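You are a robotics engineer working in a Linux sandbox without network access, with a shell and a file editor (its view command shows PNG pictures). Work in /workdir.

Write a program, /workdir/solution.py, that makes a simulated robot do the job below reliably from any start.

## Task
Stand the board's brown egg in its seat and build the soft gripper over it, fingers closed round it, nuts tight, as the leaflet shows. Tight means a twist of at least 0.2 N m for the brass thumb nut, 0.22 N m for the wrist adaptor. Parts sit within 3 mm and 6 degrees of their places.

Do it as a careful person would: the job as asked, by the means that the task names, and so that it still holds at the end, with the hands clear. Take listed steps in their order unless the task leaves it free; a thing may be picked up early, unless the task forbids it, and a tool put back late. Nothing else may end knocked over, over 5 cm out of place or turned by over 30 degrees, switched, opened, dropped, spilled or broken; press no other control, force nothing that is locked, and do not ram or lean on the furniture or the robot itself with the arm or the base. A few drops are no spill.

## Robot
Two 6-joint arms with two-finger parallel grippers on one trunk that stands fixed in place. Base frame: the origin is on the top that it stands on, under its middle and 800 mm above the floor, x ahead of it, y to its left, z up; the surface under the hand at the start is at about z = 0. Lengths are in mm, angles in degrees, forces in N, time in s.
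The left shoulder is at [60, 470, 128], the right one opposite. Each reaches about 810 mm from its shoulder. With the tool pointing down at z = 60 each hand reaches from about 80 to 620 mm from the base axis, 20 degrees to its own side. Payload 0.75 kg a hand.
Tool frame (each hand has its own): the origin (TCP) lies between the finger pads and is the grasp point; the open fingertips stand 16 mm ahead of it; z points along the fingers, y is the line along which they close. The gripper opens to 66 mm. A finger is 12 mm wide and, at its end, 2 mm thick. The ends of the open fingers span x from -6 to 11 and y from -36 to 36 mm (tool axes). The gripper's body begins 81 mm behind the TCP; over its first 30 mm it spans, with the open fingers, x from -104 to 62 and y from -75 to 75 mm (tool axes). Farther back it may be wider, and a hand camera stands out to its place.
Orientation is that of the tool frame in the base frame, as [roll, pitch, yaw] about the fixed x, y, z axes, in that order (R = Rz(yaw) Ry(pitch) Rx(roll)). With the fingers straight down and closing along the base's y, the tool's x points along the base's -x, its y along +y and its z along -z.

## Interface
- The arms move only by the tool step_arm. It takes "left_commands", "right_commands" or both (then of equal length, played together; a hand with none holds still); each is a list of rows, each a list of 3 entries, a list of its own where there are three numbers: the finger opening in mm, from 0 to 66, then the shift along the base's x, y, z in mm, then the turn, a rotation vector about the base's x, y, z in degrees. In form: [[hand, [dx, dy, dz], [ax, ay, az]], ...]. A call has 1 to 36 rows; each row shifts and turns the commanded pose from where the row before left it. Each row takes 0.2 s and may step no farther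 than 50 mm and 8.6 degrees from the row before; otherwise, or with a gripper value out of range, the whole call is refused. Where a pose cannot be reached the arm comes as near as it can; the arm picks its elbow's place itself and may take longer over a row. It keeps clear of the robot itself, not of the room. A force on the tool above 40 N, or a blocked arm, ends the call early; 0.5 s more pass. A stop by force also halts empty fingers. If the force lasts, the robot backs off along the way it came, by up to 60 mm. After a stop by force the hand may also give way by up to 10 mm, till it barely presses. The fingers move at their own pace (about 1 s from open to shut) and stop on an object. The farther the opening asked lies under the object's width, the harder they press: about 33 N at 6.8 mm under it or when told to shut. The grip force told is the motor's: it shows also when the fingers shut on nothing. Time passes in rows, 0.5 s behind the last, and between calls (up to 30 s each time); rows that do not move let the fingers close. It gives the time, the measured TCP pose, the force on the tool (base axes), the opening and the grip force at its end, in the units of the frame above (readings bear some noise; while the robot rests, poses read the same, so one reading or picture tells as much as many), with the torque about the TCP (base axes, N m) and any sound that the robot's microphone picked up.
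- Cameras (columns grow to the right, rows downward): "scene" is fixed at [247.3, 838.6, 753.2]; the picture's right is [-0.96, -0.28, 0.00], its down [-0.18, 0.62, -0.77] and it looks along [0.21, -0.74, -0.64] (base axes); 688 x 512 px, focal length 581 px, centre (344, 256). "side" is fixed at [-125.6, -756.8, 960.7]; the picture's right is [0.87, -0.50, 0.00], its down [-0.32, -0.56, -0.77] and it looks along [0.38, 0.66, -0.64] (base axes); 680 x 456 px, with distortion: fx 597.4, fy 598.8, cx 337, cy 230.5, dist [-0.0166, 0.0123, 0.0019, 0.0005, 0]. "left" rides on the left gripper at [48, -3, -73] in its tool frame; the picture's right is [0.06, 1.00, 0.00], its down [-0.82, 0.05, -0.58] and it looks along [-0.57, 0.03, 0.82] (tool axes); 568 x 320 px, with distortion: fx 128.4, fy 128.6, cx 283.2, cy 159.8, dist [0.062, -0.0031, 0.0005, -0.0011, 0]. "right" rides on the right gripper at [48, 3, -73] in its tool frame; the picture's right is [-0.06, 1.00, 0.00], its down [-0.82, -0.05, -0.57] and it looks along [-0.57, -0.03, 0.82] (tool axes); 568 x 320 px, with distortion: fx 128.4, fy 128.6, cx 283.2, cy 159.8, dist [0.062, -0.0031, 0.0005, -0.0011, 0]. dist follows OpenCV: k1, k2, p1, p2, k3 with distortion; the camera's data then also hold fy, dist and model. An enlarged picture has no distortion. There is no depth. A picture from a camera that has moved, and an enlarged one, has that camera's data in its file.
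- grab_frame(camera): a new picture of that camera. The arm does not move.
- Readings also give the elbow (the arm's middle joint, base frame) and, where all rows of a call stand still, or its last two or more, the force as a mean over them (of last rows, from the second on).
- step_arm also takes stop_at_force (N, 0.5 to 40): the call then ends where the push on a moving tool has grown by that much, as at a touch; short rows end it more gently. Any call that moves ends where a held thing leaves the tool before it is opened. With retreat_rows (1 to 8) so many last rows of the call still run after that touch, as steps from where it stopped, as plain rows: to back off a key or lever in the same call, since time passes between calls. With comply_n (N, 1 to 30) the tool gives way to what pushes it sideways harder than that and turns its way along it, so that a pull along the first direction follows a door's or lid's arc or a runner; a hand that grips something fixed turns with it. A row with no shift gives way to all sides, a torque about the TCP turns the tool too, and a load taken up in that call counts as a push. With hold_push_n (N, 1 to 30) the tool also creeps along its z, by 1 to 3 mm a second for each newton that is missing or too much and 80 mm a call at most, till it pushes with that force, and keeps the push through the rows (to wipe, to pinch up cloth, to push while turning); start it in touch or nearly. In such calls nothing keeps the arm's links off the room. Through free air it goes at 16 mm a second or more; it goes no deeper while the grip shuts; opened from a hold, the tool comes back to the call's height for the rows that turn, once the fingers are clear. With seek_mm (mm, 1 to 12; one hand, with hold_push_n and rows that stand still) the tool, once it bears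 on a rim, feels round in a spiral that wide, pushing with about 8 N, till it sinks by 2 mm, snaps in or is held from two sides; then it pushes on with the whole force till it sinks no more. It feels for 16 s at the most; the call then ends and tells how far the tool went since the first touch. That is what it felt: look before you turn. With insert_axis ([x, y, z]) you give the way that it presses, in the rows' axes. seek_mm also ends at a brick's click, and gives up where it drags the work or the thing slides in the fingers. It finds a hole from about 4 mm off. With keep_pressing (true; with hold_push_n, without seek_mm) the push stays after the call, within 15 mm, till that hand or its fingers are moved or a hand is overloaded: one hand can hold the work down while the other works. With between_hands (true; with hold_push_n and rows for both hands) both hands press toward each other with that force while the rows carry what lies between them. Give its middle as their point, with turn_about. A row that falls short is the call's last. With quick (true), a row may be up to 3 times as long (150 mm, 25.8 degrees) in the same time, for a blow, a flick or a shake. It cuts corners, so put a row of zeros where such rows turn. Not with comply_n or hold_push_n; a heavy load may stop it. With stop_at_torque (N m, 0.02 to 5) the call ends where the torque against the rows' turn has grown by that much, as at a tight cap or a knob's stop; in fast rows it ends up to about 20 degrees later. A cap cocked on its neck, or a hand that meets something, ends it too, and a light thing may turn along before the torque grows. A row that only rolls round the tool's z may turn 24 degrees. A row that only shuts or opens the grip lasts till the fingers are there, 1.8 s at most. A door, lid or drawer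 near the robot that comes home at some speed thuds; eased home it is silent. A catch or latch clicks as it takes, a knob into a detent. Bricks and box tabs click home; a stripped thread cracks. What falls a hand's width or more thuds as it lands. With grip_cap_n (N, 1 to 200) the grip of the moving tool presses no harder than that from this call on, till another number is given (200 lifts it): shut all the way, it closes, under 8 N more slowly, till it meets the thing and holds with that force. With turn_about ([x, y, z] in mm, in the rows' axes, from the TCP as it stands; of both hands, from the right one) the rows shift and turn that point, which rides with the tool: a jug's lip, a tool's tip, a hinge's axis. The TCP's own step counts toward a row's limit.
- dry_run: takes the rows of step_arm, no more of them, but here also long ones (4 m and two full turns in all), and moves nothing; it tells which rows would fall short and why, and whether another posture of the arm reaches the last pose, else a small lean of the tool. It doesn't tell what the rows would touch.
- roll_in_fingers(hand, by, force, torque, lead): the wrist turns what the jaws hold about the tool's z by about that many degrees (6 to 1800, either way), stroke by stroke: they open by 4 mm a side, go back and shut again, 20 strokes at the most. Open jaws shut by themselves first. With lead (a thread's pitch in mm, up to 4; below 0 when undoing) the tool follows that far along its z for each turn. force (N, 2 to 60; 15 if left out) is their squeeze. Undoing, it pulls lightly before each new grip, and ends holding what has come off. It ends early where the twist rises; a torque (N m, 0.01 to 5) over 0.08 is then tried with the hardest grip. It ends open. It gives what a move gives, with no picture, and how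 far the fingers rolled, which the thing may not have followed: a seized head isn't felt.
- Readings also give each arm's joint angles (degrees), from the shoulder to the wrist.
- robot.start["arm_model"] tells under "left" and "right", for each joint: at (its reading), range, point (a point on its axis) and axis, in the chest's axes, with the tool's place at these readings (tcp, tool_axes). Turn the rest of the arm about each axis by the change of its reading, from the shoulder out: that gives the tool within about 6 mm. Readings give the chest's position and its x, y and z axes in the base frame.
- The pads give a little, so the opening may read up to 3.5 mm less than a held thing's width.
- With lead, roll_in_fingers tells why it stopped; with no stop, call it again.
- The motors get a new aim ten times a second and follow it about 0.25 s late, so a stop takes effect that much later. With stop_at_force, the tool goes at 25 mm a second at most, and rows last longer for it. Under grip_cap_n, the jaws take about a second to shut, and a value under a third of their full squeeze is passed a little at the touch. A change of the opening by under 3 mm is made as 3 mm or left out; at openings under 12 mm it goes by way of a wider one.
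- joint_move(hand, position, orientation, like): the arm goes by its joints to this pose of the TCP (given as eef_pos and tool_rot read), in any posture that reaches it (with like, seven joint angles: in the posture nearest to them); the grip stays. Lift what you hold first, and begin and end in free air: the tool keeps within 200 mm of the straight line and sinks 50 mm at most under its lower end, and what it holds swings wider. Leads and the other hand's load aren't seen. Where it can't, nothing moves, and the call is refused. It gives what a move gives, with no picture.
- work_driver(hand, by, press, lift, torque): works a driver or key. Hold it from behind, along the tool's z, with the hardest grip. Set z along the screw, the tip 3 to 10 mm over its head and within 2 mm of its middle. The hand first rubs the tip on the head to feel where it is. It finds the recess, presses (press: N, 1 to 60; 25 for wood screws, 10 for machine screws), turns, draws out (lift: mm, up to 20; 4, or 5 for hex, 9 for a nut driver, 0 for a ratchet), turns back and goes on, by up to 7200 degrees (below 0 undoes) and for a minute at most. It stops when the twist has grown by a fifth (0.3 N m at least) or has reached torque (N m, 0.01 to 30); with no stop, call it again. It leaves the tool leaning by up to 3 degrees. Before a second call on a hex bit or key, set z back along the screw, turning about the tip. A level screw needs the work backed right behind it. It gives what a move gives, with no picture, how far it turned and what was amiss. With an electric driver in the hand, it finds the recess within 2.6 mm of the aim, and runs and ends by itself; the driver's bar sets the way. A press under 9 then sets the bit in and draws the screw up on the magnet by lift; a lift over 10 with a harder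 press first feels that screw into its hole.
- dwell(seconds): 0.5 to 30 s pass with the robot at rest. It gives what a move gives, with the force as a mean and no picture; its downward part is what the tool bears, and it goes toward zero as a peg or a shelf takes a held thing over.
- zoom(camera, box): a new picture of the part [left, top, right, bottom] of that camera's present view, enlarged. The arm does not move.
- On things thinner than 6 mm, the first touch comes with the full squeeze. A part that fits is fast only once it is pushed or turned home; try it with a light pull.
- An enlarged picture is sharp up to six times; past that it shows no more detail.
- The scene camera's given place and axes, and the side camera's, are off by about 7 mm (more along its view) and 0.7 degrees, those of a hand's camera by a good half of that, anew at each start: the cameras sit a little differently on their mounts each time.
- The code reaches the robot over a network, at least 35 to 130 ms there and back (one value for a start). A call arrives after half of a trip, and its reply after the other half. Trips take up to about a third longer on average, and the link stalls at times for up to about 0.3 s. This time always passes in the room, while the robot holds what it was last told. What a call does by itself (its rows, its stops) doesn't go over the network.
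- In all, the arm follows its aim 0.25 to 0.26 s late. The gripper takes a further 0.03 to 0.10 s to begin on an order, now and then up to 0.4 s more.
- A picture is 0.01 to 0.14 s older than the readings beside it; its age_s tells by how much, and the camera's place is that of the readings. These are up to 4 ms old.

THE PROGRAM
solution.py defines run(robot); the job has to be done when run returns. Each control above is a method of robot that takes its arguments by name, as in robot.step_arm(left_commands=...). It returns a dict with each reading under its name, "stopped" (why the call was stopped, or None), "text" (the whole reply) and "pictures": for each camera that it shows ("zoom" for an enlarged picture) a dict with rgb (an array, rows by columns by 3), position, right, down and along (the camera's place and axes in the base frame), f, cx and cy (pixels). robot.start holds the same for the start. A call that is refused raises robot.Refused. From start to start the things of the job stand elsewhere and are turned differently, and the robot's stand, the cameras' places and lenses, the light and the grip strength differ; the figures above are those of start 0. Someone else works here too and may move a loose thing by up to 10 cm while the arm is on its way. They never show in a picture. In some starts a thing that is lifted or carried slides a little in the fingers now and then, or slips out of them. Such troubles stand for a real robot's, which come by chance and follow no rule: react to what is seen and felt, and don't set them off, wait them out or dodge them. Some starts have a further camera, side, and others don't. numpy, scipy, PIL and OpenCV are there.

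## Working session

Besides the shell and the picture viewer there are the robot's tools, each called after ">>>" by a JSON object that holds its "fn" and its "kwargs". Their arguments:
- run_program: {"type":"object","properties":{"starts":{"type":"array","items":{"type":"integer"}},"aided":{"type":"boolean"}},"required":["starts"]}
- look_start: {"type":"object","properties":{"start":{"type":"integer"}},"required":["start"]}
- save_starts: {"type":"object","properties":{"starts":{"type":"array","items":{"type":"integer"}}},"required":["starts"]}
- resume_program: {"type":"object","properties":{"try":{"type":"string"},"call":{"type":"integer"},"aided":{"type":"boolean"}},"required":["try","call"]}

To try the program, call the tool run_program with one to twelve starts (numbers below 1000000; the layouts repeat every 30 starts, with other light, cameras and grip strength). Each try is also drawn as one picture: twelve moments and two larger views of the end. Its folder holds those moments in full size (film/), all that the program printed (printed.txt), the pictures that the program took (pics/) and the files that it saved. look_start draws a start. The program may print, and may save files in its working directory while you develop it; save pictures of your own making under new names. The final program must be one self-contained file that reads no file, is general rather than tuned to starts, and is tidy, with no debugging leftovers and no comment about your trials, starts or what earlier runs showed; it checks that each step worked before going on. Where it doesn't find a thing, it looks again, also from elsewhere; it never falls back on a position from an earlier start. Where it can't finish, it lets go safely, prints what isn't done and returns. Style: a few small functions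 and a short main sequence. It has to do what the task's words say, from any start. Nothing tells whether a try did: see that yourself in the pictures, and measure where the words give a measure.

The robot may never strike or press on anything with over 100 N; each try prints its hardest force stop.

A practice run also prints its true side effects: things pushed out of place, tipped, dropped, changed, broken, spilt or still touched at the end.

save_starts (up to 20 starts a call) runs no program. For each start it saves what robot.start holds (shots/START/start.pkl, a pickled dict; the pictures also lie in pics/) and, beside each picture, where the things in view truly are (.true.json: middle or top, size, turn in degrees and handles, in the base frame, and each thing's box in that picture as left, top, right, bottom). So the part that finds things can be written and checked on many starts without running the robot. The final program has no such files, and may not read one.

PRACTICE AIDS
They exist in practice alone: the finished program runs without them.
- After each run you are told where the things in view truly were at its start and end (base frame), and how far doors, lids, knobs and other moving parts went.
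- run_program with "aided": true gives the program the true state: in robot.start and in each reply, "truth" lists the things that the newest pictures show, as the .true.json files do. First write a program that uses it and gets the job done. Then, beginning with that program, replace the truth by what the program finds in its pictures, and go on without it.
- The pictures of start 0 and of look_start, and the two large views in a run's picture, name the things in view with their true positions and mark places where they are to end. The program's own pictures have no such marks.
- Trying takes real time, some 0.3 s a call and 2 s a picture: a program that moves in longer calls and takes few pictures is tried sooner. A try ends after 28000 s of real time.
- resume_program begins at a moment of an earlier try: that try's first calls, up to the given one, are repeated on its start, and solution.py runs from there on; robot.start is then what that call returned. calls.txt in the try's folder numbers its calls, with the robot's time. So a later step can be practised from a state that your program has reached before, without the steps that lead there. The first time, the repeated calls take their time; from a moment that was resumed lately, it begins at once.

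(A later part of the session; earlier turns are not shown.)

```bash
cd /workdir; cat src/e_arm.py
```

```text
# -------------------------------------------------------------------------------------------------- arms

UPPER_ARM, FOREARM, WRIST, BEND = 305.9, 300.0, 199.8, 11.31
LOW, HIGH = np.array([-100, -95, 23, -168, 14, -168]), np.array([100, 66, 165, 168, 121, 168])
FRICTION = np.array([.22, .55, .45, .12, .15, .22])
STIFFNESS = np.array([.8, 2, 1.4, .5, .5, .3])
PLAY = np.array([.05, .06, .1, .12, .12, .15])
WIDEST = 66
ROUGHLY = np.array([1, 1, 1, 1.5, 1.5, 1.5])
HAND = Shape().block(rect(-22, 26, -76, 76), -100, -76).block(rect(-112, -30, -22, 22), -135, -90)
HAND = HAND.block(rect(24, 62, -10, 10), -100, -75).block(rect(-32, 32, -32, 32), -225, -100).done()
LINK = Shape().block(rect(-34, 34, -34, 34), -25, 320).done()


def spin(axis, degrees):
    """Like about(), for the y or z axis, and quicker."""
    i, j = (2, 0) if axis is Y else (0, 1)
    T = np.tile(np.eye(4), np.shape(degrees) + (1, 1))
    T[..., i, i] = T[..., j, j] = np.cos(np.radians(degrees))
    T[..., j, i] = np.sin(np.radians(degrees))
    T[..., i, j] = -T[..., j, i]
    return T


def links(base, side, q):
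    """The frames of upper arm, forearm and tool at the joint angles q."""
    q1, q2, q3, q4, q5, q6 = np.moveaxis(q, -1, 0)
    upper = base @ spin(Z, side * q1) @ spin(Y, q2 + BEND)
    fore = upper @ along(Z, UPPER_ARM) @ spin(Y, q3 - BEND)
    wrist = fore @ along(Z, FOREARM) @ spin(Z, side * q4) @ spin(Y, q5) @ spin(Z, side * q6)
    return upper, fore, wrist @ along(Z, WRIST)


def joint_angles(base, side, tool):
    """The joint angles for a pose of the tool, with the elbow up and the wrist bent forward."""
    tool = inv(base) @ tool
    x, y, z = np.moveaxis(move(tool, -WRIST * Z), -1, 0)
    cos = (x * x + y * y + z * z - UPPER_ARM ** 2 - FOREARM ** 2) / (2 * UPPER_ARM * FOREARM)
    elbow = np.arccos(np.clip(cos, -1, 1))
    lean = np.arctan2(np.hypot(x, y), z) - np.arctan2(FOREARM * np.sin(elbow), UPPER_ARM + FOREARM * np.cos(elbow))
    waist, lean, elbow = np.degrees([np.arctan2(y, x), lean, elbow])
    R = spin(Y, -lean - elbow) @ spin(Z, -waist) @ tool
    roll, pitch, turn = np.degrees([np.arctan2(R[..., 1, 2], R[..., 0, 2]), np.arccos(R[..., 2, 2].clip(-1, 1)),
                                    np.arctan2(R[..., 2, 1], -R[..., 2, 0])])
    return np.stack([side * waist, lean - BEND, elbow + BEND, side * roll, pitch, side * turn], -1)


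def steps_between(a, b):
    """The shifts and turns, in the base's axes, that lead from the poses a to the poses b."""
    return np.concatenate([b[..., :3, 3] - a[..., :3, 3], twist(b @ inv(a))[..., 3:]], -1)


def leeway(q):
    """How far the joints are from the ends of their useful range. A nearly straight elbow steers badly."""
    return np.minimum((q - LOW) * (1, 1, .25, 1, 1, 1), HIGH - q).min(-1)


@lru_cache(64)
def hand_spheres(opening):
    """Spheres that cover the hand, as x, y, z and radius in the tool frame."""
    finger = [(x, y, z, 0) for z in (15.5, 11, 6, 0, -7, -15) for y in (.1 * (15.5 - z), 2 + .44 * (15.5 - z))
              for x in np.linspace(-.8 - .36 * (15.5 - z), 9 + .22 * (15.5 - z), 3 + (z < 8) + (z < -3))]
    finger += [(x, y, z, r) for y, z, r, xs in ((12, -24, 9, (-8, 1, 11)), (15, -37, 11, (-12, 1, 13)),
                                                (16, -53, 13, (-16, 1, 18)), (16, -70, 13, (-9, 9))) for x in xs]
    fingers = [(x, side * (y + opening / 2), z, r) for x, y, z, r in finger for side in (1, -1)]
    rail = [(x, y, z, 7) for x, z in ((-24, -97), (-13, -87), (13, -87), (24, -97)) for y in np.linspace(-69, 69, 13)]
    rail += [(x, y, z, 0) for x, z in ((-30, -96), (-19, -81), (19, -81), (30, -96)) for y in (-75, 75)]
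    cameras = [(x, y, z, 13.5) for x, z in ((-96, -111), (-78, -119)) for y in (-10, 10)]
    cameras += [(x, y, z, 2) for x, z in ((-109, -116), (-101, -97), (-64, -114)) for y in (-19, 19)]
    body = [(53, -83, 12.5), (35, -84, 7), (-33, -94, 11), (-52, -125, 13), (-24, -120, 21), (-2, -120, 20),
            (0, -160, 36), (0, -200, 40)]
    return np.array(fingers + rail + cameras + [(x, 0, z, r) for x, z, r in body])


class Arm:
    """One arm: its motors' angles, and the errors that tell where its tool truly is."""

    def __init__(self, robot, name):
        self.robot, self.name, self.side = robot, name, 1 if name == 'right' else -1
        chest = frame(np.array(robot.start['chest axes']).T, robot.start['chest position'])
        self.shoulder = pose(at=move(chest, np.array(robot.start['arm_model'][name]['point'][1])))
        self.errors = np.zeros(18)  # the shoulder's twist, the joints' offsets, the joints' passing play
        self.parent, self.span, self.load, self.moored = None, slice(0), None, False
        self.travel, self.opening, self.girth, self.snaps, self.q = 0, WIDEST, 0, 0, np.zeros(6)
        self.read(robot.start)

    def read(self, reply):
        axes = Rotation.from_euler('xyz', reply[self.name + '_tool_rot'], degrees=True).as_matrix()
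        self.reading = frame(axes, reply[self.name + '_eef_pos'])
        before, self.q = self.q, joint_angles(self.shoulder, self.side, self.reading)
        self.travel += abs(self.q - before).sum()
        self.width = float(np.clip(reply[self.name + '_grip_width'], 0, WIDEST))
        self.snaps += 'snap' in str(reply.get('heard'))
        self.force = np.array(reply[self.name + '_wrist_force'])
        self.torque = np.array(reply[self.name + '_wrist_torque'])
        wrists = self.tool(self.q + .01 * np.eye(7, 6, -1)) @ along(Z, -WRIST)
        torques = steps_between(wrists[0], wrists[1:]) / .01 @ np.r_[np.degrees(self.force) / 1000, self.torque]
        if not self.moored:  # the forces read falsely while the hand grips something that is screwed down
            self.lag = np.clip(.3 * np.tanh((self.q - before) / .3) * FRICTION - torques / STIFFNESS, -FRICTION, FRICTION)

    def frames(self, q, errors=None):
        errors = self.errors if errors is None else errors
        return links(self.shoulder @ untwist(errors[..., :6]), self.side, q + errors[..., 6:12] + errors[..., 12:])

    def tool(self, q):
        return self.frames(q)[2]

    def joints(self, tool):
        base = self.shoulder @ untwist(self.errors[:6])
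        return joint_angles(base, self.side, tool) - self.errors[6:12] - self.errors[12:]

    def world(self):
        return self.tool(self.q)

    def slope(self):
        return twist(inv(self.world()) @ self.frames(self.q, self.errors + .01 * np.eye(18))[2]).T / .01

    def nudge(self, step):
        self.errors = self.errors + step

    def bodies(self):
        upper, fore, tool = self.frames(self.q)
        return [(jaws_shape(round(self.width)), tool), (HAND, tool), (LINK, fore), (LINK, upper)]

    def spheres(self, q, opening=None, laden=True):
        """Centres and radii of spheres that cover the arm and its load at each of the joint angles q."""
        _, fore, tool = self.frames(q)
        hand = hand_spheres(round(self.width if opening is None else opening))
        if laden and self.load is not None:
            hand = np.r_[hand, np.pad(move(self.load.local, self.load.shape.points), ((0, 0), (0, 1)))]
        centres = np.concatenate([move(tool, hand[:, :3]), move(fore, np.outer(range(0, 300, 50), Z))], -2)
        return centres, np.r_[hand[:, 3], [42] * 6]

    def play(self, steps, rest=0, **options):
        """Runs rows of shift and turn, and then some still rows. Tells why they were stopped, if at all."""
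        splits = 1 + (norm(steps.reshape(-1, 2, 3), axis=2) / (49, 25 if 'quick' in options else 8.5)).max(1).astype(int)
        steps = np.pad(np.repeat(steps / splits[:, None], splits, 0), ((0, rest), (0, 0)))
        rows = [[float(self.opening), step[:3].tolist(), step[3:].tolist()] for step in steps]
        for first in range(0, len(rows), 36):
            reply = self.robot.step_arm(**{self.name + '_commands': rows[first:first + 36]}, **options)
            self.read(reply)
            if reply['stopped']:
                break
        return reply['stopped']

    def follow(self, path, lags, **options):
        """Runs through joint angles, a row each, aiming past them by the lags and by the sag under gravity."""
        _, fore, tool = links(self.shoulder, self.side, path[:, None] + .01 * np.eye(7, 6, -1))
        heights = .05 * fore[..., 2, 3] + .145 * move(tool, -96 * Z)[..., 2]
        aims = links(self.shoulder, self.side, path + lags + (heights[:, 1:] - heights[:, :1]) / .01 / STIFFNESS)[2]
        self.lag = lags[-1]
        return self.play(steps_between(aims[:-1], aims[1:]), **options)

    def send(self, path, **options):
        """Runs along a path of joint angles, and pushes each joint through its friction."""
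        path, lags = np.r_[[self.q], path], [self.lag]
        for step in np.diff(path, axis=0):
            lags.append(np.clip(lags[-1] + step * FRICTION / .15, -FRICTION, FRICTION))
        return self.follow(path, lags, **options)

    def set_jaws(self, opening, squeeze=None):
        self.opening, self.moored = min(opening, WIDEST), False
        self.play(np.zeros((0, 6)), rest=1, **({} if squeeze is None else {'grip_cap_n': squeeze}))

    def gripping(self):
        """Whether the jaws are still kept apart by what they closed on."""
        return self.width > .7 * self.girth - 3

    def push(self, axis, force, rest, **options):
        return self.play(np.zeros((0, 6)), rest, hold_push_n=force, insert_axis=axis.tolist(), **options)

    def press(self, axis, force):
        """Creeps along an axis till the tool pushes with this force and gets no farther."""
        for _ in range(6):
            before = self.world()
            if self.push(axis, force, 6) or (self.world() - before)[:3, 3] @ axis < .4:
                break

    def ease(self, axis):
        """Takes off a push, which would otherwise stay."""
        for _ in range(3):
            if self.bearing(axis) > 3:
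                self.push(axis, 1, 12)

    def feel(self, axis, force, width):
        """Feels round on a rim for the opening."""
        self.push(axis, force, 2, seek_mm=width)

    def bearing(self, axis):
        """The force with which the tool bears on something along an axis, beyond the joints' friction."""
        rates = self.joints(pose(at=axis) @ self.world()) - self.q
        return -self.force @ axis - 1000 * np.radians(abs(rates)) @ (FRICTION * STIFFNESS)

    def error(self, held, goal):
        return twist(inv(goal) @ self.world() @ held)

    def correct(self, held, goal, tolerance, **options):
        """One small step that brings a frame held by the tool near its goal, in spite of friction and scatter."""
        rng, probes = np.random.default_rng(0), self.tool(self.q + .01 * np.eye(6))
        error = self.error(held, goal) / tolerance
        effect = (twist(inv(goal) @ probes @ held) / tolerance - error) / .01
        forward = steps_between(self.world(), probes) / .01
        best, scatter = -error @ np.linalg.solve(effect, forward), rng.normal(size=(32, 1, 6))
        longest = max(3, norm(best[:3]))
        lags = (self.lag + .3 * FRICTION * rng.normal(size=scatter.shape)).clip(-FRICTION, FRICTION)
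        for size in (1.5, .7, .3):
            steps = best + size * rng.normal(size=(200, 6)) * (1, 1, 1, .2, .2, .2)
            steps[::2, 3:] = 0
            steps *= np.minimum(1, longest / norm(steps[:, :3], axis=1))[:, None]
            sizes = norm(steps.reshape(-1, 2, 3), axis=2)
            sizes = np.minimum(.8 * sizes, (.35, .27) + sizes * (.12, 0)).repeat(3, 1)
            pushes = (steps + sizes * scatter) @ np.linalg.inv(forward)
            moves = pushes + .8 * (lags - (lags + pushes).clip(-FRICTION, FRICTION))
            best = steps[np.hypot(.8, norm(error + moves @ effect, axis=2)).mean(0).argmin()]
        return self.play(best[None], **options)

    def lead(self, held, goals, tolerance=ROUGHLY):
        """Takes a held frame through poses that lie close together. It gives up where it meets resistance."""
        for goal in goals:
            way = unit((goal - self.world() @ held)[:3, 3])
            if self.correct(held, goal, tolerance) or self.bearing(way) > 11:
                self.ease(way)
                raise Setback(f'the {self.name} hand met something')

    def settle(self, held, goal, tolerance, tries=10):
        """Brings a held frame within the tolerance of its goal, as far as it can."""
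        for _ in range(tries):
            if abs(self.error(held, goal) / tolerance).max() > 1:
                self.lead(held, [goal], tolerance)

    def glide(self, held, start, goal, stride=12):
        """Leads a held frame along a straight way."""
        way = twist(inv(start) @ goal)
        count = int(max(norm(way[:3]) / stride, norm(way[3:]) / 5)) + 1
        self.lead(held, start @ untwist(np.outer(np.arange(1, count + 1) / count, way)))

    def near(self, q):
        return norm(self.error(pose(), self.tool(q)) / np.repeat((16, 4), 3)) < 1

    def paced(self, waypoints, speed):
        """Joint angles through the waypoints, a row apart at this speed, starting and ending softly."""
        waypoints = np.r_[[self.q], np.reshape(waypoints, (-1, 6))]
        fine = np.concatenate([np.linspace(a, b, 12, endpoint=False) for a, b in zip(waypoints, waypoints[1:])]
                              + [waypoints[-1:]])
        tools = self.tool(fine)
        steps = twist(inv(tools[:-1]) @ tools[1:])
        rows = np.max([norm(steps[:, :3], axis=1) / (.2 * speed), norm(steps[:, 3:], axis=1) / min(6.5, speed / 12),
                       abs(np.diff(fine, axis=0)).max(1) / 12], axis=0)
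        rows = np.r_[0, np.cumsum(rows + 1e-9)]
        count = int(np.ceil(rows[-1]))
        pace = np.r_[.4, np.ones(count - 1), .6] if count > 2 else np.ones(count)
        marks = np.cumsum(pace) / pace.sum() * rows[-1]
        return np.stack([np.interp(marks, rows, column) for column in fine.T], 1)
```

```bash
cd /workdir; cat src/g_cell.py src/h_parts.py
```

```text
# -------------------------------------------------------------------------------------------- work cell

BOARD_TOP = 23
PARKED = np.array([-8, -30, 95, 0, 95, 0.])
GAZE = pose((0, -6, 0), (48, 0, -73))
NUDGED, PUSHED, MOVED = (0, 3), (0, 4, 20), (0, 4, 20, 70)


class Camera(Thing):
    """A camera, fixed in the room or riding on an arm."""

    def __init__(self, robot, name, arm=None):
        self.name, self.first = name, View(robot.start['pictures'][name])
        super().__init__(None, self.first.told if arm is None else inv(arm.reading) @ self.first.told, arm)
        self.mounts, self.colours = [self.local], []

    def board_colour(self):
        return np.median(np.vstack(self.colours or [self.first.rgb[::9, ::9].reshape(-1, 3)]), 0)

    def box(self, centre, radius):
        """The part of the picture that shows a ball, at most six times enlarged."""
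        size, middle = self.first.size, move(inv(self.world()), centre)
        pixels = self.first.project(middle + radius * np.r_[np.eye(3), -np.eye(3)])
        half = size / 2 * np.clip((np.ptp(pixels, axis=0) / size).max(), 1 / 6, 1)
        middle = np.clip((pixels.min(0) + pixels.max(0)) / 2, half, size - half)
        return np.r_[middle - half, middle + half].round(1).tolist()


class Cell:
    """The robot with all that it knows of the things about it. It can look and move."""

    def __init__(self, robot):
        self.robot, self.belief, self.parts, self.refuted, self.begun = robot, Belief(), [], [], False
        self.arms = [Arm(robot, name) for name in ('left', 'right')]
        self.fixed = [Camera(robot, name) for name in robot.start['pictures'] if name not in ('left', 'right')]
        for camera in self.fixed:
            self.belief.reset(camera, spread([8, 8, 12], [.8] * 3))
        for arm in self.arms:
            self.belief.reset(arm, spread([4] * 3, [.4, .4, .1], [.8, .8, .8, 2.5, 2.5, 2.5], PLAY))
            arm.camera = self.belief.reset(Camera(robot, arm.name, arm), spread([3.5] * 3, [.3] * 3))
            arm.jaws = self.belief.reset(Thing(None, np.eye(4), arm), np.zeros((6, 6)))
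        self.board = Thing(BOARD, np.eye(4), None, (.45, .45, .05, .01, .01, .08))
        self.mat = Thing(MAT, np.eye(4), self.board)
        self.stand = Thing(STAND, np.eye(4), self.board, (.5, .5, .03, .03, .03, .4))
        self.station = Thing(STATION, np.eye(4), self.board)
        self.site, self.mishaps, self.chance = None, 0, np.random.default_rng(0)

    def things(self):
        return [self.board, self.stand, self.mat] + self.parts

    def support(self, point):
        """What a loose thing at this point lies on."""
        return self.board if within(BOARD_EDGE, move(inv(self.board.world()), point)) else self.mat

    def other(self, arm):
        return self.arms[arm is self.arms[0]]

    def whim(self, *shape):
        """Chance costs that grow with the setbacks, so that a step isn't tried the same way again."""
        return min(self.mishaps, 3) * self.chance.random(shape)

    def stamp(self, view, camera):
        """Gives a view the present beliefs about its camera and about what may block it."""
        view.camera, view.pose = camera, camera.world()
        view.robot = [(arm.jaws, *body) for arm in self.arms for body in arm.bodies()[:1 if arm is camera.parent else 4]]
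        view.on_board = inv(self.board.world()) @ view.pose
        return self.refresh(view)

    def refresh(self, view):
        """Brings an older view up to date with the things known now."""
        view.pose = self.board.world() @ view.on_board
        view.blockers = [(t, t.shape, t.world()) for t in self.things()] + view.robot + [(self, TRUNK, pose())]
        return view

    def snap(self, camera, centre=None, radius=None):
        """A new picture: the whole of it, or a ball enlarged."""
        if centre is None:
            view = View(self.robot.grab_frame(camera=camera.name)['pictures'][camera.name])
        else:
            view = View(self.robot.zoom(camera=camera.name, box=camera.box(centre, radius))['pictures']['zoom'])
        arm = camera.parent
        if arm is not None:
            camera.mounts.append(inv(arm.reading) @ view.told)
            mount = camera.mounts[0] @ untwist(np.median(twist(inv(camera.mounts[0]) @ camera.mounts), 0))
            arm.q = joint_angles(arm.shoulder, arm.side, view.told @ inv(mount))
            kept, play = np.exp(-arm.travel / 25), slice(arm.span.stop - 6, arm.span.stop)
            arm.errors[12:], arm.travel = arm.errors[12:] * kept, 0
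            self.belief.cov[play] *= kept
            self.belief.cov[:, play] *= kept
            self.belief.cov[play, play] += spread(PLAY) * (1 - kept ** 2)
        return self.stamp(view, camera)

    def observe(self, thing, view, least=.5, pushes=(0,)):
        """Looks for a thing where it is believed to be, then as if it had had ever larger pushes, and learns from it.

        Tells whether it was there, or None if the view hardly shows that place.
        """
        camera, before = self.stamp(view, view.camera).camera, self.belief.cov.copy()
        if thing.shape is STATION:
            view.blockers = view.blockers[3:]
        seen = view.marks(thing.shape, thing.world(), thing).weights.sum()
        for k, push in enumerate(push for push in pushes if seen > np.clip(5 * push, 8, 100)):
            self.belief.jolt(thing, push)
            doubt = self.belief.doubt(thing, camera)
            fit = track(thing.shape, thing.world(), doubt, view, thing)
            if fit.score - surprise(fit, doubt) / 300 > least + .03 * k and fit.seen > 8 and surprise(fit, doubt) < 40:
                self.belief.learn(thing, camera, fit)
                self.stamp(view, camera)
                return True
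            self.belief.cov = before.copy()
        return None if seen <= max(8, .4 * view.marks(thing.shape, thing.world(), blocked=False).weights.sum()) else False

    def clearance(self, arm, opening=None, without=(), bodies=(), laden=True):
        """A function that tells the free room of the arm and its load at given joint angles."""
        placed = [(t.shape, t.world()) for t in self.things() if t not in without and t is not arm.load]
        obstacles = Obstacles([*placed, *bodies, (SURROUNDINGS, self.mat.world()), (TRUNK, pose())])
        return lambda q: obstacles.clearance(*arm.spheres(q, opening, laden))

    def airspace(self, arm):
        """Like clearance, with the other arm as well, and with the height over the loose things beside it."""
        near, low = self.clearance(arm, bodies=self.other(arm).bodies()), Obstacles([(CEILING, self.mat.world())])
        return lambda q: np.stack([near(q), low.clearance(*arm.spheres(q))], -1)

    def travel(self, arm, goal, space):
        """Takes the arm swiftly round all obstacles to these joint angles. Tells whether it got there."""
        for _ in range(3):
            route = None if arm.near(goal) else find_route(arm, goal, space, self.chance)
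            if route is not None and arm.send(arm.paced(route, 200), rest=1):
                raise Setback(f'the {arm.name} arm met something')
        return arm.near(goal)

    def go(self, arm, goal):
        """Takes the arm to these joint angles, with the other arm out of the way. It creeps through tight places."""
        if goal is not PARKED:
            self.go(self.other(arm), PARKED)
        if arm.near(goal):
            return
        space = self.airspace(arm)
        for need in ((9, -99), (20, 15)):
            arm.lead(pose(), arm.tool(escape(arm, arm.q, space, need, self.chance))[1:])
            end = escape(arm, goal, space, need, self.chance)[::-1]
            if self.travel(arm, end[0], space):
                way = inv(self.board.world()) @ arm.tool(end)
                if len(way) > 1:
                    self.bearings(self.snap(arm.camera))
                    arm.lead(pose(), self.board.world() @ way)
                return
        raise Setback(f'the {arm.name} arm has no free way')

    def delay(self, arm, q):
        """About the seconds that it takes to get there."""
        return effort(arm.q, q) + effort(self.other(arm).q, PARKED)

    def viewpoints(self, arm, target, distance, tilts):
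        """Free joint angles from which the hand's camera sees a point."""
        looks = combine(spin(Z, np.arange(0, 360, 30)), spin(Y, 180. - np.array(tilts)))
        looks = combine(looks, spin(Z, np.arange(0, 360, 45)))
        q = arm.joints(pose(at=target) @ looks @ along(Z, -distance) @ inv(GAZE))
        q = q[leeway(q) > 2]
        q = q[self.clearance(arm)(q) > 20]
        centres, radii = arm.spheres(q)
        return q[(centres[..., 2] - radii).min(1) > BOARD_TOP + 70]

    def hidden(self, points, eye, without=()):
        """Which of the points the things hide from an eye."""
        return np.any([t.shape.hides(move(inv(t.world()), points), move(inv(t.world()), eye))
                       for t in self.things() if t not in without], 0)

    def look(self, arm, centre, radius):
        """An enlarged picture from a hand's camera, whose place a whole picture has shown."""
        self.bearings(self.snap(arm.camera))
        return self.snap(arm.camera, centre, radius)

    def examine(self, centre, radius, earlier=(), without=(), tilts=(10, 25, 40)):
        """A close picture of a ball, from another side than the earlier ones."""
        options, probes = [], centre + min(radius / 2, 8) * np.c_[arc(1, step=60), np.full(7, .5)]
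        for arm in self.arms:
            for q in self.viewpoints(arm, centre, 175 + radius, tilts):
                eye = (arm.tool(q) @ GAZE)[:3, 3]
                apart = min([50] + [angle(eye - centre, view.pose[:3, 3] - centre) for view in earlier])
                cost = self.delay(arm, q) - apart / 6 - min(leeway(q), 15) / 8 + 2 * self.whim()
                options.append((cost, arm, q, eye))
        options = sorted(options, key=lambda option: option[0])
        if not options:
            raise Setback('no camera gets near enough')
        costs = []
        for cost, _, _, eye in options:
            if cost > min(costs, default=np.inf):
                break
            costs.append(cost + 25 * self.hidden(probes, eye, without).mean())
        _, arm, q, _ = options[np.argmin(costs)]
        self.go(arm, q)
        return self.look(arm, centre, radius)

    def find_station(self):
        """Finds board and stand in the first pictures, and the cameras' errors with them."""
        xs, ys, yaws = np.arange(200, 520, 6), np.arange(-330, 330, 6), np.arange(-12, 13, 3)
        places = np.stack(np.meshgrid(xs, ys, BOARD_TOP, indexing='ij'), -1)
        edges, votes = STATION.edges[::6], []
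        edges = edges[edges[:, 8] >= 0]
        for turn in spin(Z, yaws):
            points, tangents = places + move(turn, edges[:, :3]), move(turn, edges[:, 3:6])
            votes.append(0)
            for view in [camera.first for camera in self.fixed]:
                pixels = view.pixel(points)
                across = (view.pixel(points + tangents) - pixels)[..., ::-1] * (1, -1)
                votes[-1] += cv2.dilate(view.support(pixels, across, 3).mean(-1), np.ones((5, 5)))
        k, i, j = np.unravel_index(np.argmax([cv2.blur(v, (5, 5)) for v in votes]), np.shape(votes))
        self.board.local = pose(yaws[k] * Z, places[i, j, 0])
        self.belief.reset(self.board, spread(15, 15, .1, .02, .02, 2))
        self.belief.reset(self.stand, spread(1.5, 1.5, .1, .05, .05, .8))
        self.belief.reset(self.mat, spread(1, 1, .3, .02, .02, .1))
        self.belief.reset(self.station, np.zeros((6, 6)))
        for camera in self.fixed:
            self.observe(self.station, self.stamp(camera.first, camera), .6)
            self.sample_board(camera.first)
        for arm in self.arms:
            self.bearings(self.stamp(arm.camera.first, arm.camera))

    def bearings(self, view):
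        """Learns from a whole picture of a hand's camera where that camera is."""
        arm = view.camera.parent
        if arm.load is None:
            arm.jaws.shape = jaws_shape(round(arm.width, 1))
            self.observe(arm.jaws, view, .7)
        for thing in (self.board, self.mat) if self.begun else [self.station]:
            self.observe(thing, view, .64, (0,) if thing is self.mat else PUSHED)
        self.review(view)
        self.sample_board(view)

    def review(self, view, also=None, pushes=PUSHED):
        """Learns from a picture where the stand and the large parts on it are. Tells whether any was seen."""
        large = [part for part in self.parts if part.placed and part.shape in (PALM, MANIFOLD)]
        things = dict.fromkeys(large + [self.stand] * self.begun + [also] * (also is not None))
        return any([self.observe(thing, view, .6, pushes) for thing in things])

    def regain(self):
        """Finds board and stand again from the fixed cameras, wherever they have got to."""
        for camera in self.fixed:
            self.observe(self.board, self.snap(camera), .62, MOVED)
        return any([self.review(self.snap(camera, move(self.stand.world(), 100 * Z), 190), pushes=MOVED)
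                    for camera in self.fixed])

    def sample_board(self, view):
        """Notes the board's colour in a picture. All tints are judged by it."""
        spots = move(self.board.world(), grid(rect(-105, 140, -290, 295), 20, 1))
        u, v = view.pixel(spots[view.shows(spots)]).astype(int).T
        if len(u) > 30 and len(view.camera.colours) < 12:
            view.camera.colours.append(view.rgb[v, u])

    def survey(self, spots):
        """Pictures from the hands' cameras that show each spot from two sides, as far as that can be."""
        views, options = [], []
        targets = np.unique((spots / (140, 170, 1000)).round(), axis=0) * (140, 170, 0) + BOARD_TOP * Z
        for arm in self.arms:
            for q in np.vstack([self.viewpoints(arm, target, 380, (10, 30)) for target in targets]):
                eye = arm.tool(q) @ GAZE
                x, y, z = move(inv(eye), spots).T
                shown = (abs(x) < .3 * z) & (abs(y) < .7 * z) & (z < 480)
                shown[shown] = ~self.hidden(spots[shown], eye[:3, 3], self.parts)
                options.append((arm, q, shown[:, None] * unit(eye[:3, 3] - spots)))
        rays, needs = np.array([option[2] for option in options]), np.ones((len(options), len(spots)))
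        while len(views) < 12:
            gains = (needs * rays.any(2)).sum(1)
            best = np.argmax(gains / [6 + self.delay(arm, q) for arm, q, _ in options])
            if gains[best] < .015 * len(spots):
                break
            arm, q, shown = options[best]
            self.go(arm, q)
            views.append(self.look(arm, move(arm.tool(q) @ GAZE, 380 * Z), 150))
            self.observe(self.board if self.begun else self.station, views[-1], .66)
            needs = np.where(shown.any(1), np.where(angle(rays, shown) > 20, needs - .6, needs * .2), needs).clip(0)
        return views


# ------------------------------------------------------------------------------------------- loose parts

PINCH = np.array([4.1, 0, 15.25])
ANY_WAY = swing(Z, directions(48))
FACE_UP = combine(swing(Z, np.r_[[Z], np.c_[arc(.4, 0, 288, step=72), np.ones(5)]]), about(Z, np.arange(0, 120, 12)))
FALLEN = combine(combine(about(Z, np.arange(0, 360, 15)), about(Y, [75, 90, 105])), about(Z, [0, 90, 180, 270]))
ASKEW = combine(about(Z, np.arange(0, 360, 7.5)), about(X, [0, -8, 8, -16, 16, -25, 25]))
ROUND, THREEFOLD, ALL_ROUND = about(Z, np.arange(0, 360, 15)), about(Z, [0, 120, 240]), np.arange(-180, 180, 10)


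def pinches(points, leans, depth=4, spins=(0,), cost=0):
    """Tool poses that close along y on these points, leaning from straight above, each with a cost."""
    tools, costs = [], []
    for rank, point in enumerate(points):
        for lean in leans:
            past = depth * max(abs(np.sin(np.radians(lean))), .25)
            tools.append(about(Z, spins) @ pose((0, 180 - lean, 0), point) @ pose(at=past * Z - PINCH))
            costs += [cost + .6 * rank] * len(spins)
    return [(np.vstack(tools), np.array(costs))]


def face_pinches(height):
    """Tool poses that close on the two ends of a round part, whose middle is at this height."""
    (tools, costs), = pinches(np.outer((0, 4, -4), X), [0], spins=(0, 180), cost=2)
    return [(along(Z, height) @ about(X, 90) @ tools, costs)]


class Kind:
    """What parts of one kind look like, and how they can be held.

    They are spotted as patches of a tint. A token is what tells their two ends apart. A part that is less than
    caught mm from its place stays there when it is let go.
    """

    def __init__(self, name, shape, count, tint, patch, width, squeeze, grips, caught, symmetry=ROUND, poses=None,
                 token=None, soft=False):
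        self.name, self.shape, self.count, self.tint, self.patch = name, shape, count, tint, patch
        self.width, self.squeeze, self.caught, self.symmetry = width, squeeze, caught, symmetry
        self.token, self.soft, self.round, self.gape, self.ajar = token, soft, len(symmetry) > 3, width + 11, width + 5
        self.grips, self.costs = map(np.concatenate, zip(*grips))
        self.waist, self.size = .46 * min(shape.points[:, 2].max(), 33), 30 if shape is FINGER else shape.radius
        self.poses = (ANY_WAY if self.round else FACE_UP) @ pose(at=-shape.middle) if poses is None else poses

    def doubt(self, shift, turn):
        return loose(self.shape.middle, shift, np.broadcast_to(turn, 3) * (1, 1, not self.round))

    def girth(self, grip):
        """The width on which a grip closes."""
        if self.shape is not FINGER:
            return self.width if abs(grip[2, 1]) < .7 else np.ptp(self.shape.points[:, 2])
        return 8 if move(grip, PINCH)[2] > 16 else abs(grip[:2, 1]) @ (21.4, 27)


KINDS = {kind.name: kind for kind in [
    Kind('palm', PALM, 1, 'white', 32, 18, 200, pinches([19 * Z], range(-45, 46, 15), spins=range(0, 120, 15)), 10,
         THREEFOLD),
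    Kind('manifold', MANIFOLD, 1, 'white', 22, 22, 200, pinches([(32, 0, 6), (32, 0, 8)], range(-40, 41, 10)), 7,
         THREEFOLD),
    Kind('egg', EGG, 2, 'shell', 24, 43, 15, pinches([26 * Z], [*ALL_ROUND, 75, 85], 5), 3, token=EGG),
    Kind('seat', SEAT, 1, 'black', 19, 36, 10, pinches(np.outer((20, 23, 16), Z), [*ALL_ROUND, 65, 75]), 5,
         token=SEAT_FOOT, soft=True),
    Kind('adaptor', ADAPTOR, 1, 'metal', 21, 42, 22, pinches(np.outer((13, 22), Z), ALL_ROUND), 9.5),
    Kind('coupling', COUPLING, 1, 'blue', 9, 16, 200, pinches(np.outer((19, 21), Z), ALL_ROUND, 3.5), 7),
    Kind('nut', NUT, 3, 'brass', 12, 25.5, 32, pinches(np.outer((10, 11.5, 8.5), Z), ALL_ROUND, 3.5) + face_pinches(7.5), 9.5),
    Kind('ring', RING, 3, 'blue', 8, 16, 3, pinches(np.outer((5, 6.5, 7.5), Z), ALL_ROUND, 3) + face_pinches(5), 11,
         np.r_[ROUND, ROUND @ pivot(5 * Z, about(X, 180))], soft=True),
    Kind('finger', FINGER, 3, 'brass', 8, 27, 200, pinches([7 * Z, 10 * Z], range(-70, 71, 10), spins=(0, 90, 180, 270))
         + pinches([27 * Z], range(-50, 51, 10), spins=range(0, 360, 15), cost=4), 14, pose()[None],
         FALLEN @ along(Z, -25), soft=True)]}


class Part(Thing):
    def __init__(self, cell, kind, T):
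        super().__init__(kind.shape, T)
        self.kind, self.placed, self.sure, self.hops, self.rescues = kind, False, False, 0, 0
        self.lay(cell, T, kind.doubt(3, 5))

    def lay(self, cell, T, doubt):
        """Counts the part among those that lie loose, at this pose."""
        self.parent = cell.support(move(T, self.shape.middle))
        self.local = inv(self.parent.world()) @ T
        cell.parts.append(cell.belief.reset(self, doubt))

    def centre(self):
        return move(self.world(), self.shape.middle)

    def drift(self, scale):
        """A held part may slide or turn between the fingers. A fitted one has only a little play."""
        if not isinstance(self.parent, Arm):
            return self.kind.doubt(*scale * np.array((.1, .1) if self.placed else (.8, 1.5)))
        keep = np.diag([1, 1, 1, 1, 1, not self.kind.round]) * scale
        return keep @ loose(inv(self.local) @ pose(at=PINCH), (1.2, .2, 1.2), (2, 4, 2)) @ keep


def spots_near(cell, centre, reach, step):
    """Points on table, mat and board round a point, as far as things may lie."""
    spots = grid(rect(-320, 320, -420, 420), step)
    on_board = within(BOARD_EDGE, move(inv(cell.board.world()) @ cell.mat.world(), spots))
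    spots[:, 2] = np.select([on_board, within(MAT_EDGE, spots)], [0, -8], -23)
    spots = move(cell.mat.world(), spots)
    return spots[norm((spots - centre)[:, :2], axis=1) < reach]


def proposals(kind, views, spots):
    """The places, best first, where the views show patches of a kind's tint and size."""
    centres = spots + min(kind.patch, kind.shape.middle[2]) * Z
    shown = [view.shows(spots + 14 * Z) for view in views]
    scores = sum(seen * view.patches(kind.tint, centres, kind.patch) for view, seen in zip(views, shown))
    scores = scores / (np.sum(shown, 0) + .4)
    while scores.max() > .1:
        best = centres[scores.argmax()]
        yield best
        scores[norm(centres - best, axis=1) < 1.8 * kind.patch] = 0


def best_views(views, centre, count=3):
    """The few views that show a point best, from different sides."""
    probes, chosen = centre + 6 * directions(9), []
    views = [(view, view.shows(probes).mean()) for view in views]
    for _ in range(count):
        worth = [seen * scale_of([view], centre) ** .5 * min([40] + [
            angle(view.pose[:3, 3] - centre, other.pose[:3, 3] - centre) for other in chosen]) for view, seen in views]
        if max(worth) > .1:
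            chosen.append(views[np.argmax(worth)][0])
    return chosen


def candidates(cell, kind, views, spots, count):
    """Fits of a kind in the likeliest places, best first."""
    views, found = [cell.refresh(view) for view in views], []
    for centre in islice(proposals(kind, views, spots), count):
        chosen = best_views(views, centre)
        if chosen:
            found.append(identify(kind.shape, kind.poses, centre, chosen))
    return sorted(found, key=lambda item: -item[0])


def search(cell, views, spots):
    """Adds the parts that are still unaccounted for, as far as these views show them."""
    for kind in KINDS.values():
        missing = kind.count - sum(part.kind is kind for part in cell.parts)
        refuted, found = [place for other, place in cell.refuted if other is kind], []
        for evidence, fit, _ in candidates(cell, kind, views, spots, (missing + 3 + len(refuted[-3:])) * (missing > 0)):
            centre = move(fit.pose, kind.shape.middle)
            found.append((evidence * .4 ** sum(norm(centre - place) < 12 for place in refuted), centre, fit.pose))
        for evidence, centre, T in sorted(found, key=lambda item: -item[0]):
            apart = all(norm(centre - part.centre()) > .6 * (kind.patch + part.kind.patch) for part in cell.parts)
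            if missing and evidence > .8 and apart:
                Part(cell, kind, T)
                missing -= 1


def end_for_end(kind, T):
    return T @ pivot(kind.shape.middle, about(X, 180))


def endwise(part, views):
    """How much better the views agree with a part as it is believed to lie than with the same part end for end."""
    kind, total = part.kind, 0
    if kind.token is None:
        return np.inf
    for view in views:
        for sign, T in ((1, part.world()), (-1, end_for_end(kind, part.world()))):
            T = refine(kind.shape, T, kind.doubt(2, 2), [view], part).pose
            fit = refine(kind.token, T, kind.doubt(.3, .3), [view], part, (1.5, 1))
            total += sign * (fit.score - .5) * fit.seen
    return total


def strike_off(cell, part):
    cell.parts.remove(part)
    cell.refuted.append((part.kind, part.centre()))


def level(cell, part):
    """A round part that nearly stands on one of its ends does so exactly."""
    axis = part.local[:3, 2]
    if part.kind.round and abs(axis[2]) > .99 and part.centre()[2] < BOARD_TOP + part.shape.radius + 3:
        part.local = pivot(move(part.local, part.shape.middle), swing(axis, np.sign(axis[2]) * Z)) @ part.local
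        cell.belief.reset(part, part.kind.doubt(1, .7))


def best_fit(cell, kind, views, centre, poses=()):
    """The best fit of a kind near a point, also in these likely poses, and how much it looks like that kind."""
    found = candidates(cell, kind, views, spots_near(cell, centre, 15 + kind.patch, 2), 2)
    found.append(identify(kind.shape, pose(at=-centre) @ poses if len(poses) else kind.poses, centre, views))
    return max(found, key=lambda item: item[0])[1:]


def is_coupling(cell, ring, views):
    """The coupling's collar looks like a ring. Tells whether that is what was fitted, and notes it if so."""
    kind, centre = KINDS['coupling'], move(ring.pose, RING.middle)
    fit, _ = best_fit(cell, kind, views, centre)
    merits = [(other.score - .5) * other.seen ** .5 for other in (fit, ring)]
    if merits[0] < merits[1] or norm(move(fit.pose, COUPLING.middle) - centre) > 14:
        return False
    cell.parts[:] = [part for part in cell.parts if part.kind is not kind]
    Part(cell, kind, fit.pose)
    return True


def confirm(cell, part):
    """Looks at a loose part closely from two sides, or more if its ends look alike. If it isn't there, it is struck off."""
    kind, T, centre, views = part.kind, part.world(), part.centre(), []
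    strike_off(cell, part)
    for _ in range(2):
        views.append(cell.examine(centre, kind.size + 18, views))
    fit, likeness = best_fit(cell, kind, views, centre, np.array([T, end_for_end(kind, T)]))
    if kind.shape is RING and (is_coupling(cell, fit, views) or fit.score < .64) or fit.score < .52 or likeness < .3:
        raise Setback(f'the {kind.name} is not where it was seen')
    cell.refuted.pop()
    part.lay(cell, fit.pose, kind.doubt(1.5, 2.5))
    while len(views) < 5 and abs(endwise(part, views)) < 8:
        views.append(cell.examine(centre, kind.size + 18, views, [part]))
    if endwise(part, views) < 0:
        part.local = end_for_end(kind, part.local)
    cell.observe(part, views[-1])
    level(cell, part)
    part.sure = True
```

```bash
cd /workdir; sed -n 1,300p src/i_handling.py
```

```text
# ---------------------------------------------------------------------------------------------- handling

RACK_WAY = pose(at=np.array([(-46, 0, 2), (0, 0, 2), (0, 0, 0)]))
STEP, SNUG, TIGHT = 7.5, .22, .44
BACKS = np.array([0, 8, 20, 35, 50, 75, 100, 130])


class Site(namedtuple('Site', 'base way')):
    """A place for a part, as the last of a way of poses in the frame of a thing."""

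    def world(self):
        return self.base.world() @ self.way

    def axis(self):
        """The direction of the way's last stretch."""
        return unit(np.diff(self.world()[-2:, :3, 3], axis=0)[0])

    def tolerance(self):
        return np.r_[.4 + .8 * abs(self.axis() @ self.world()[-1, :3, :3]), 1.5, 1.5, 2]

    def matching(self, part):
        """The same site, turned as nearly like the part as its symmetry allows."""
        offsets = twist(inv(self.world()[-1] @ part.kind.symmetry) @ part.world())
        return Site(self.base, self.way @ part.kind.symmetry[norm(offsets[:, 3:], axis=1).argmin()])

    def gap(self, part):
        return move(self.matching(part).world()[-1], part.shape.middle) - part.centre()

    def shortfall(self, part):
        return self.gap(part) @ self.axis()

    def misfit(self, part):
        """How far a part is from this place, in mm and in degrees."""
        offset = inv(self.matching(part).world()[-1]) @ part.world()
        return norm(self.gap(part)), angle(offset[:3, 2], Z) if part.kind.round else norm(twist(offset)[3:])

    def holds(self, part):
        """Whether a part has gone so far in that it stays."""
        aside = norm(np.cross(self.gap(part), self.axis()))
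        return -9 < self.shortfall(part) < part.kind.caught and aside < 4 and self.misfit(part)[1] < 20


def backed(tools, distance):
    """Tool poses drawn back between the fingers' own line and straight up."""
    y, z = tools[..., :3, 1], tools[..., :3, 2]
    return frame(np.eye(3), np.multiply.outer(distance, unit(Z - y * y[..., 2:] - z))) @ tools


def standoffs(arm, tools, clearance, least, slack=0):
    """From how far back the tool poses are best approached, and at what cost. A cramped standoff costs more."""
    backs, costs, tight = np.zeros(len(tools)), np.full(len(tools), np.inf), np.zeros(len(tools))
    left = np.arange(len(tools))
    for back in BACKS:
        q = arm.joints(backed(tools[left], back))
        play = leeway(q) + slack / 3
        left, play, room = left[play > 1], play[play > 1], clearance(q[play > 1]) + slack
        left, play, room = (values[room > .3 + .03 * back] for values in (left, play, room))
        tight[left] = np.maximum(tight[left], (2 + .1 * back) / (room + .5) + 8 / (play + 2))
        free = (room > 15) & (back >= least)
        cost = tight[left] + back / 100 + np.where(free, 0, 10 if back >= 20 else np.inf)
        backs[left[cost < costs[left]]] = back
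        costs[left], left = np.minimum(costs[left], cost), left[~free]
    return backs, costs


def reach(cell, arm, part, T, tools, opening, slack=0):
    """Standoffs and costs of these poses of the tool round the part, if that lay at T."""
    found, usable = np.full((2, len(tools)), np.inf), tools[:, 2, 2] < .3
    clearance = cell.clearance(arm, opening, [part], [(part.shape, T)], laden=False)
    found[:, usable] = standoffs(arm, tools[usable], clearance, 50, slack)
    return found


def way_costs(cell, arm, part, way, grips, opening, slack=0, turns=None):
    """The costs of turns and grips for a part that is led along a way of poses, and taken or let go at the last."""
    held = combine(part.kind.symmetry if turns is None else turns, grips)
    costs = reach(cell, arm, part, way[-1], way[-1] @ held, opening, slack)[1]
    clearance = cell.clearance(arm, part.kind.width, [part], laden=False)
    for T in way[:-1]:
        costs[np.isfinite(costs)] += .5 * standoffs(arm, T @ held[np.isfinite(costs)], clearance, 0, slack)[1]
    return costs.reshape(-1, len(grips))


def rack_sites(cell, part):
    """The free slots of the rack, for a finger that faces either way."""
    others = [inv(cell.board.world()) @ other.world() for other in cell.parts if other is not part]
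    return [Site(cell.board, RACK_WAY @ pose((0, 0, yaw), (x - yaw / 25, y, 122)))
            for x, y in RACK_SLOTS if all(norm(T[:3, 3] - (x, y, 122)) > 25 for T in others) for yaw in (0, 180)]


def board_sites(cell, part, turns):
    """Sites on free stretches of the board, for a part in any of these turns."""
    spots = move(cell.board.world(), grid(rect(-95, 130, -270, 280), 15, 9))
    others = np.vstack([move(t.world(), t.shape.points) for t in cell.things() if t is not part])
    room = norm(spots[:, None, :2] - others[others[:, 2] > BOARD_TOP + 3, :2], axis=2).min(1) - part.kind.size
    room[cell.hidden(spots, spots.mean(0) + 9000 * Z, [part])] = -1
    turns = turns @ pose(at=-part.shape.middle)
    turns = along(Z, BOARD_TOP - move(turns, part.kind.shape.points)[..., 2].min(1)) @ turns
    worth, places = np.minimum(room, 60) - .03 * norm(spots - part.centre(), axis=1) - 99 * (room < 8), []
    while len(places) < len(turns) or len(places) < 5 * len(turns) and worth.max() > -30:
        best = spots[worth.argmax()]
        places += list(pose(at=best * (1, 1, 0)) @ turns)
        worth[norm(spots - best, axis=1) < 110] = -999
    return [Site(cell.board, inv(cell.board.world()) @ along(Z, [12, 0]) @ T) for T in places]


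def resting_sites(cell, part):
    """Sites where a part would lie still, to be taken up anew."""
    if part.kind.shape is FINGER:
        return rack_sites(cell, part)
    lying = about(Z, np.arange(0, 360, 45)) @ about(Y, 90)
    return board_sites(cell, part, np.r_[pose()[None], lying] if part.kind.round else about(Z, np.arange(0, 120, 20)))


def way_in(cell, part, site):
    """The poses that lead to where a part is, in its own frame: along its slot or pin if it is in one.

    A finger that hangs askew in the rack is set straight on the way.
    """
    for other in [site] + rack_sites(cell, part) * (part.kind.shape is FINGER):
        way, (off, askew) = other.world()[:, :3, 3], other.misfit(part)
        if off < min(norm(way[0] - way[-1]) + 15, 30) and (other is site or askew < 90):
            end = part.world() if other is site or askew < 6 else other.world()[-1]
            return np.r_[inv(part.world()) @ pose(at=way[:-1] - way[-1]) @ end, [pose()]]
    return pose()[None]


def plans(cell, part, site):
    """Ever more painstaking plans: the cost, the arm and grip to take a part with, and the site to take it to next.

    In the second it may be put down on the way. In the third the fingers may open less, and close on it askew.
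    In the fourth they reach less far round it.
    """
    def costs(way, opening, turns):
        return np.array([way_costs(cell, arm, part, way, grips, opening, 0, turns) for arm in cell.arms])

    def best():
        own = kind.costs + 2 * grips[:, 2, 2] + 5 + 2 * cell.whim(2, len(grips))
        table = np.array([first.min(1)] + ends)
        hops = (table[:, None] + table + own).reshape(len(table), len(table), -1)
        total, after = dijkstra(hops.min(2), indices=1, return_predecessors=True)
        after = max(after[0], 1)
        side, k = divmod(hops[0, after].argmin(), len(grips))
        return total[0], cell.arms[side], turns[first[side, :, k].argmin()] @ grips[k], sites[after - 1], part

    kind, start, turns, grips = part.kind, part.world() @ way_in(cell, part, site), part.kind.symmetry, part.kind.grips
    first, sites, ends = costs(start, kind.gape, turns), [site], [costs(site.world(), kind.ajar, turns).min(1)]
    yield best()
    sites += resting_sites(cell, part)
    ends += [costs(other.world(), kind.gape, turns[::1 + kind.round]).min(1) + 2 * part.hops for other in sites[1:]]
    yield best()
    turns = pivot(kind.waist * Z, ASKEW) if kind.round else turns
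    for penalty in (0, 10):
        first = costs(start, kind.ajar, turns) + 20 * norm(turns[:, 2:3, :2], axis=2) + penalty
        yield best()
        grips = pose(at=grips[:, :3, 2] * (-2.5, -2.5, 0)) @ grips


def easiest(cell, parts, site):
    """The plan for the part that is easiest to bring to a site."""
    options = []
    for enough, more in zip((16, 19, 35, np.inf), zip(*[plans(cell, part, site) for part in parts])):
        options += more
        best = min(options, key=lambda option: option[0])
        if best[0] < enough:
            return best[1:]
    raise Setback(f'no hand gets at the {parts[0].kind.name}')


def opening_for(cell, arm, part, tool):
    """The fingers open well clear of a part if there is room for that."""
    roomy = cell.clearance(arm, part.kind.gape, [part], laden=False)(arm.joints(tool)) > .3
    return part.kind.gape if roomy else part.kind.ajar


def approach(cell, part, arm, grip, fast=False, opening=None):
    """Brings the open fingers round a part, at this pose of the tool in the part's frame. A loose part must show."""
    planned = part.world() @ grip
    opening = opening or opening_for(cell, arm, part, planned)
    back = reach(cell, arm, part, part.world(), planned[None], opening, 1)[0, 0] or 20
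    arm.set_jaws(opening)
    cell.go(arm, arm.joints(backed(planned, back)))
    stops = [back] + [stop for stop in (45, 18) if stop < back - 15] + [0]
    for stop, after in zip(stops, stops[1:]):
        view = cell.look(arm, part.centre(), part.kind.size + 14)
        if cell.observe(part, view, .53, NUDGED) is False and not fast:
            raise Setback(f'the {part.kind.name} is not where it was')
        if cell.clearance(arm, opening, [part])(arm.joints(part.world() @ grip)) < -3:
            raise Setback(f'there is no room round the {part.kind.name}')
        arm.glide(inv(grip), *backed(part.world() @ grip, [stop, after]) @ inv(grip))
    return back


def pinch(part, arm, grip, tolerance=(1, 1, 1, 2, 2, 2)):
    """Shuts the fingers on a part. Gives the lag of the joints before that."""
    arm.settle(inv(grip), part.world(), np.array(tolerance), 5)
    lag, arm.girth = arm.lag, part.kind.girth(grip)
    arm.set_jaws(0, part.kind.squeeze)
    if not arm.gripping() or arm.width > arm.girth + 2 + part.kind.width * abs(grip[2, 1]):
        raise Setback(f'the fingers missed the {part.kind.name}')
    return lag


def pick(cell, part, arm, grip):
    """Takes hold of a part. Tells how far to draw back with it."""
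    part.sure, part.rescues = False, 0
    back = approach(cell, part, arm, grip)
    pinch(part, arm, grip)
    cell.belief.adopt(part, arm)
    askew = abs(grip[2, 1]) * norm(grip[:2, 1])
    part.local[1, 3] -= move(part.local, move(grip, PINCH))[1]
    arm.load, part.sure = cell.belief.reset(part, part.drift(1) + part.kind.doubt(0, 50 * askew)), True
    return back


def draw_out(cell, arm, site, back=40):
    """Takes the held part out of where it lies."""
    part = arm.load
    way = part.world() @ way_in(cell, part, site)[::-1]
    for start, goal in zip(way, way[1:]):
        arm.glide(part.local, start, goal, 8)
    arm.glide(pose(), arm.world(), backed(arm.world(), back), 20)
    check_load(cell, arm)


def check_load(cell, arm, view=None):
    """Sees how the held part lies in the fingers. Soft parts are squashed between them."""
    part, kind = arm.load, arm.load.kind
    if kind.soft:
        share = (arm.width + .3 + min(kind.squeeze / 33, 1)) / arm.girth
        part.shape = Squashed(kind.shape, part.local[1, :3], np.clip(share, .7, 1))
    view = view or cell.snap(arm.camera, part.centre(), kind.size + 10)
    if not arm.gripping() or cell.observe(part, view, .5, (.2, 2, 5)) is False and part.sure:
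        part.sure = False
        raise Setback(f'the {kind.name} has slipped')


def bring(cell, arm, site):
    """Carries the held part to the last stretch of a site's way. Gives the site, turned to suit the hand."""
    part, grip = arm.load, inv(arm.load.local)
    costs = way_costs(cell, arm, part, site.world(), grip[None], part.kind.ajar, slack=3)
    if np.isinf(costs.min()):
        raise Setback(f'the {part.kind.name} lies wrongly in the fingers')
    site = Site(site.base, site.way @ part.kind.symmetry[costs.argmin()])
    tool = site.world()[0] @ grip
    back = standoffs(arm, tool[None], cell.clearance(arm), 20 * (len(site.way) < 3), 3)[0][0]
    back = back or 60 * (len(site.way) < 3)
    cell.go(arm, arm.joints(backed(tool, back)))
    for k in range(2):
        cell.bearings(cell.snap(arm.camera))
        watch(cell, arm, site)
        way = site.world() @ inv(part.local)
        way = np.r_[backed(way[0], [back, 15, 0] if len(way) < 3 else [back, 0]), way[1:-1]] @ part.local
        arm.glide(part.local, *way[k:k + 2])
    return site


def watch(cell, arm, site, camera=None):
    """Looks at the held part and at the place that it is to go to. Tells whether that place was seen."""
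    part = arm.load
    ends = np.array([part.centre(), move(site.world()[-1], part.shape.middle)])
    view = cell.snap(camera or arm.camera, ends.mean(0), norm(ends[0] - ends[1]) / 2 + part.kind.size + 8)
    if camera is None:
        check_load(cell, arm, view)
        return cell.review(view, site.base)
    return cell.review(view, site.base) and cell.observe(part, view, .62)


def let_go(cell, arm, part):
    """Opens the fingers, and draws them back without brushing the part."""
    tool = arm.world()
    arm.set_jaws(opening_for(cell, arm, part, tool))
    arm.glide(pose(), tool, backed(tool, 6), 3.5)
    back = standoffs(arm, tool[None], cell.clearance(arm, without=[part]), 50, 3)[0][0] or 30
    arm.glide(pose(), *backed(tool, [6, back]), 15)


def release(cell, arm, parent):
    """Leaves the held part on a thing."""
    part, arm.load = arm.load, None
    part.shape, part.sure = part.kind.shape, False
    cell.belief.adopt(part, parent)
    cell.belief.jolt(part, 2)
    let_go(cell, arm, part)


def put_down(cell, arm, site):
    """Leaves the held part at a resting site. A squashed finger must swell first, or it would fall through the rack."""
    part, site, racked = arm.load, bring(cell, arm, site), len(site.way) == len(RACK_WAY)
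    goal = pose(at=2 * racked * Z) @ site.world()[-1]
    arm.glide(part.local, part.world(), pose(at=2 * Z) @ goal, 6)
    arm.settle(part.local, goal, np.array([1, 1 - racked / 2, .7, 2, 2, 2]), 3 + 3 * racked)
    if racked:
        arm.set_jaws(0, 4)
    release(cell, arm, site.base)
    part.sure, part.hops = racked, part.hops + 1


def fetch(cell, part, site):
    """Brings a part to a site, with as many changes of grip as that needs. Gives the arm, and the site as turned."""
```

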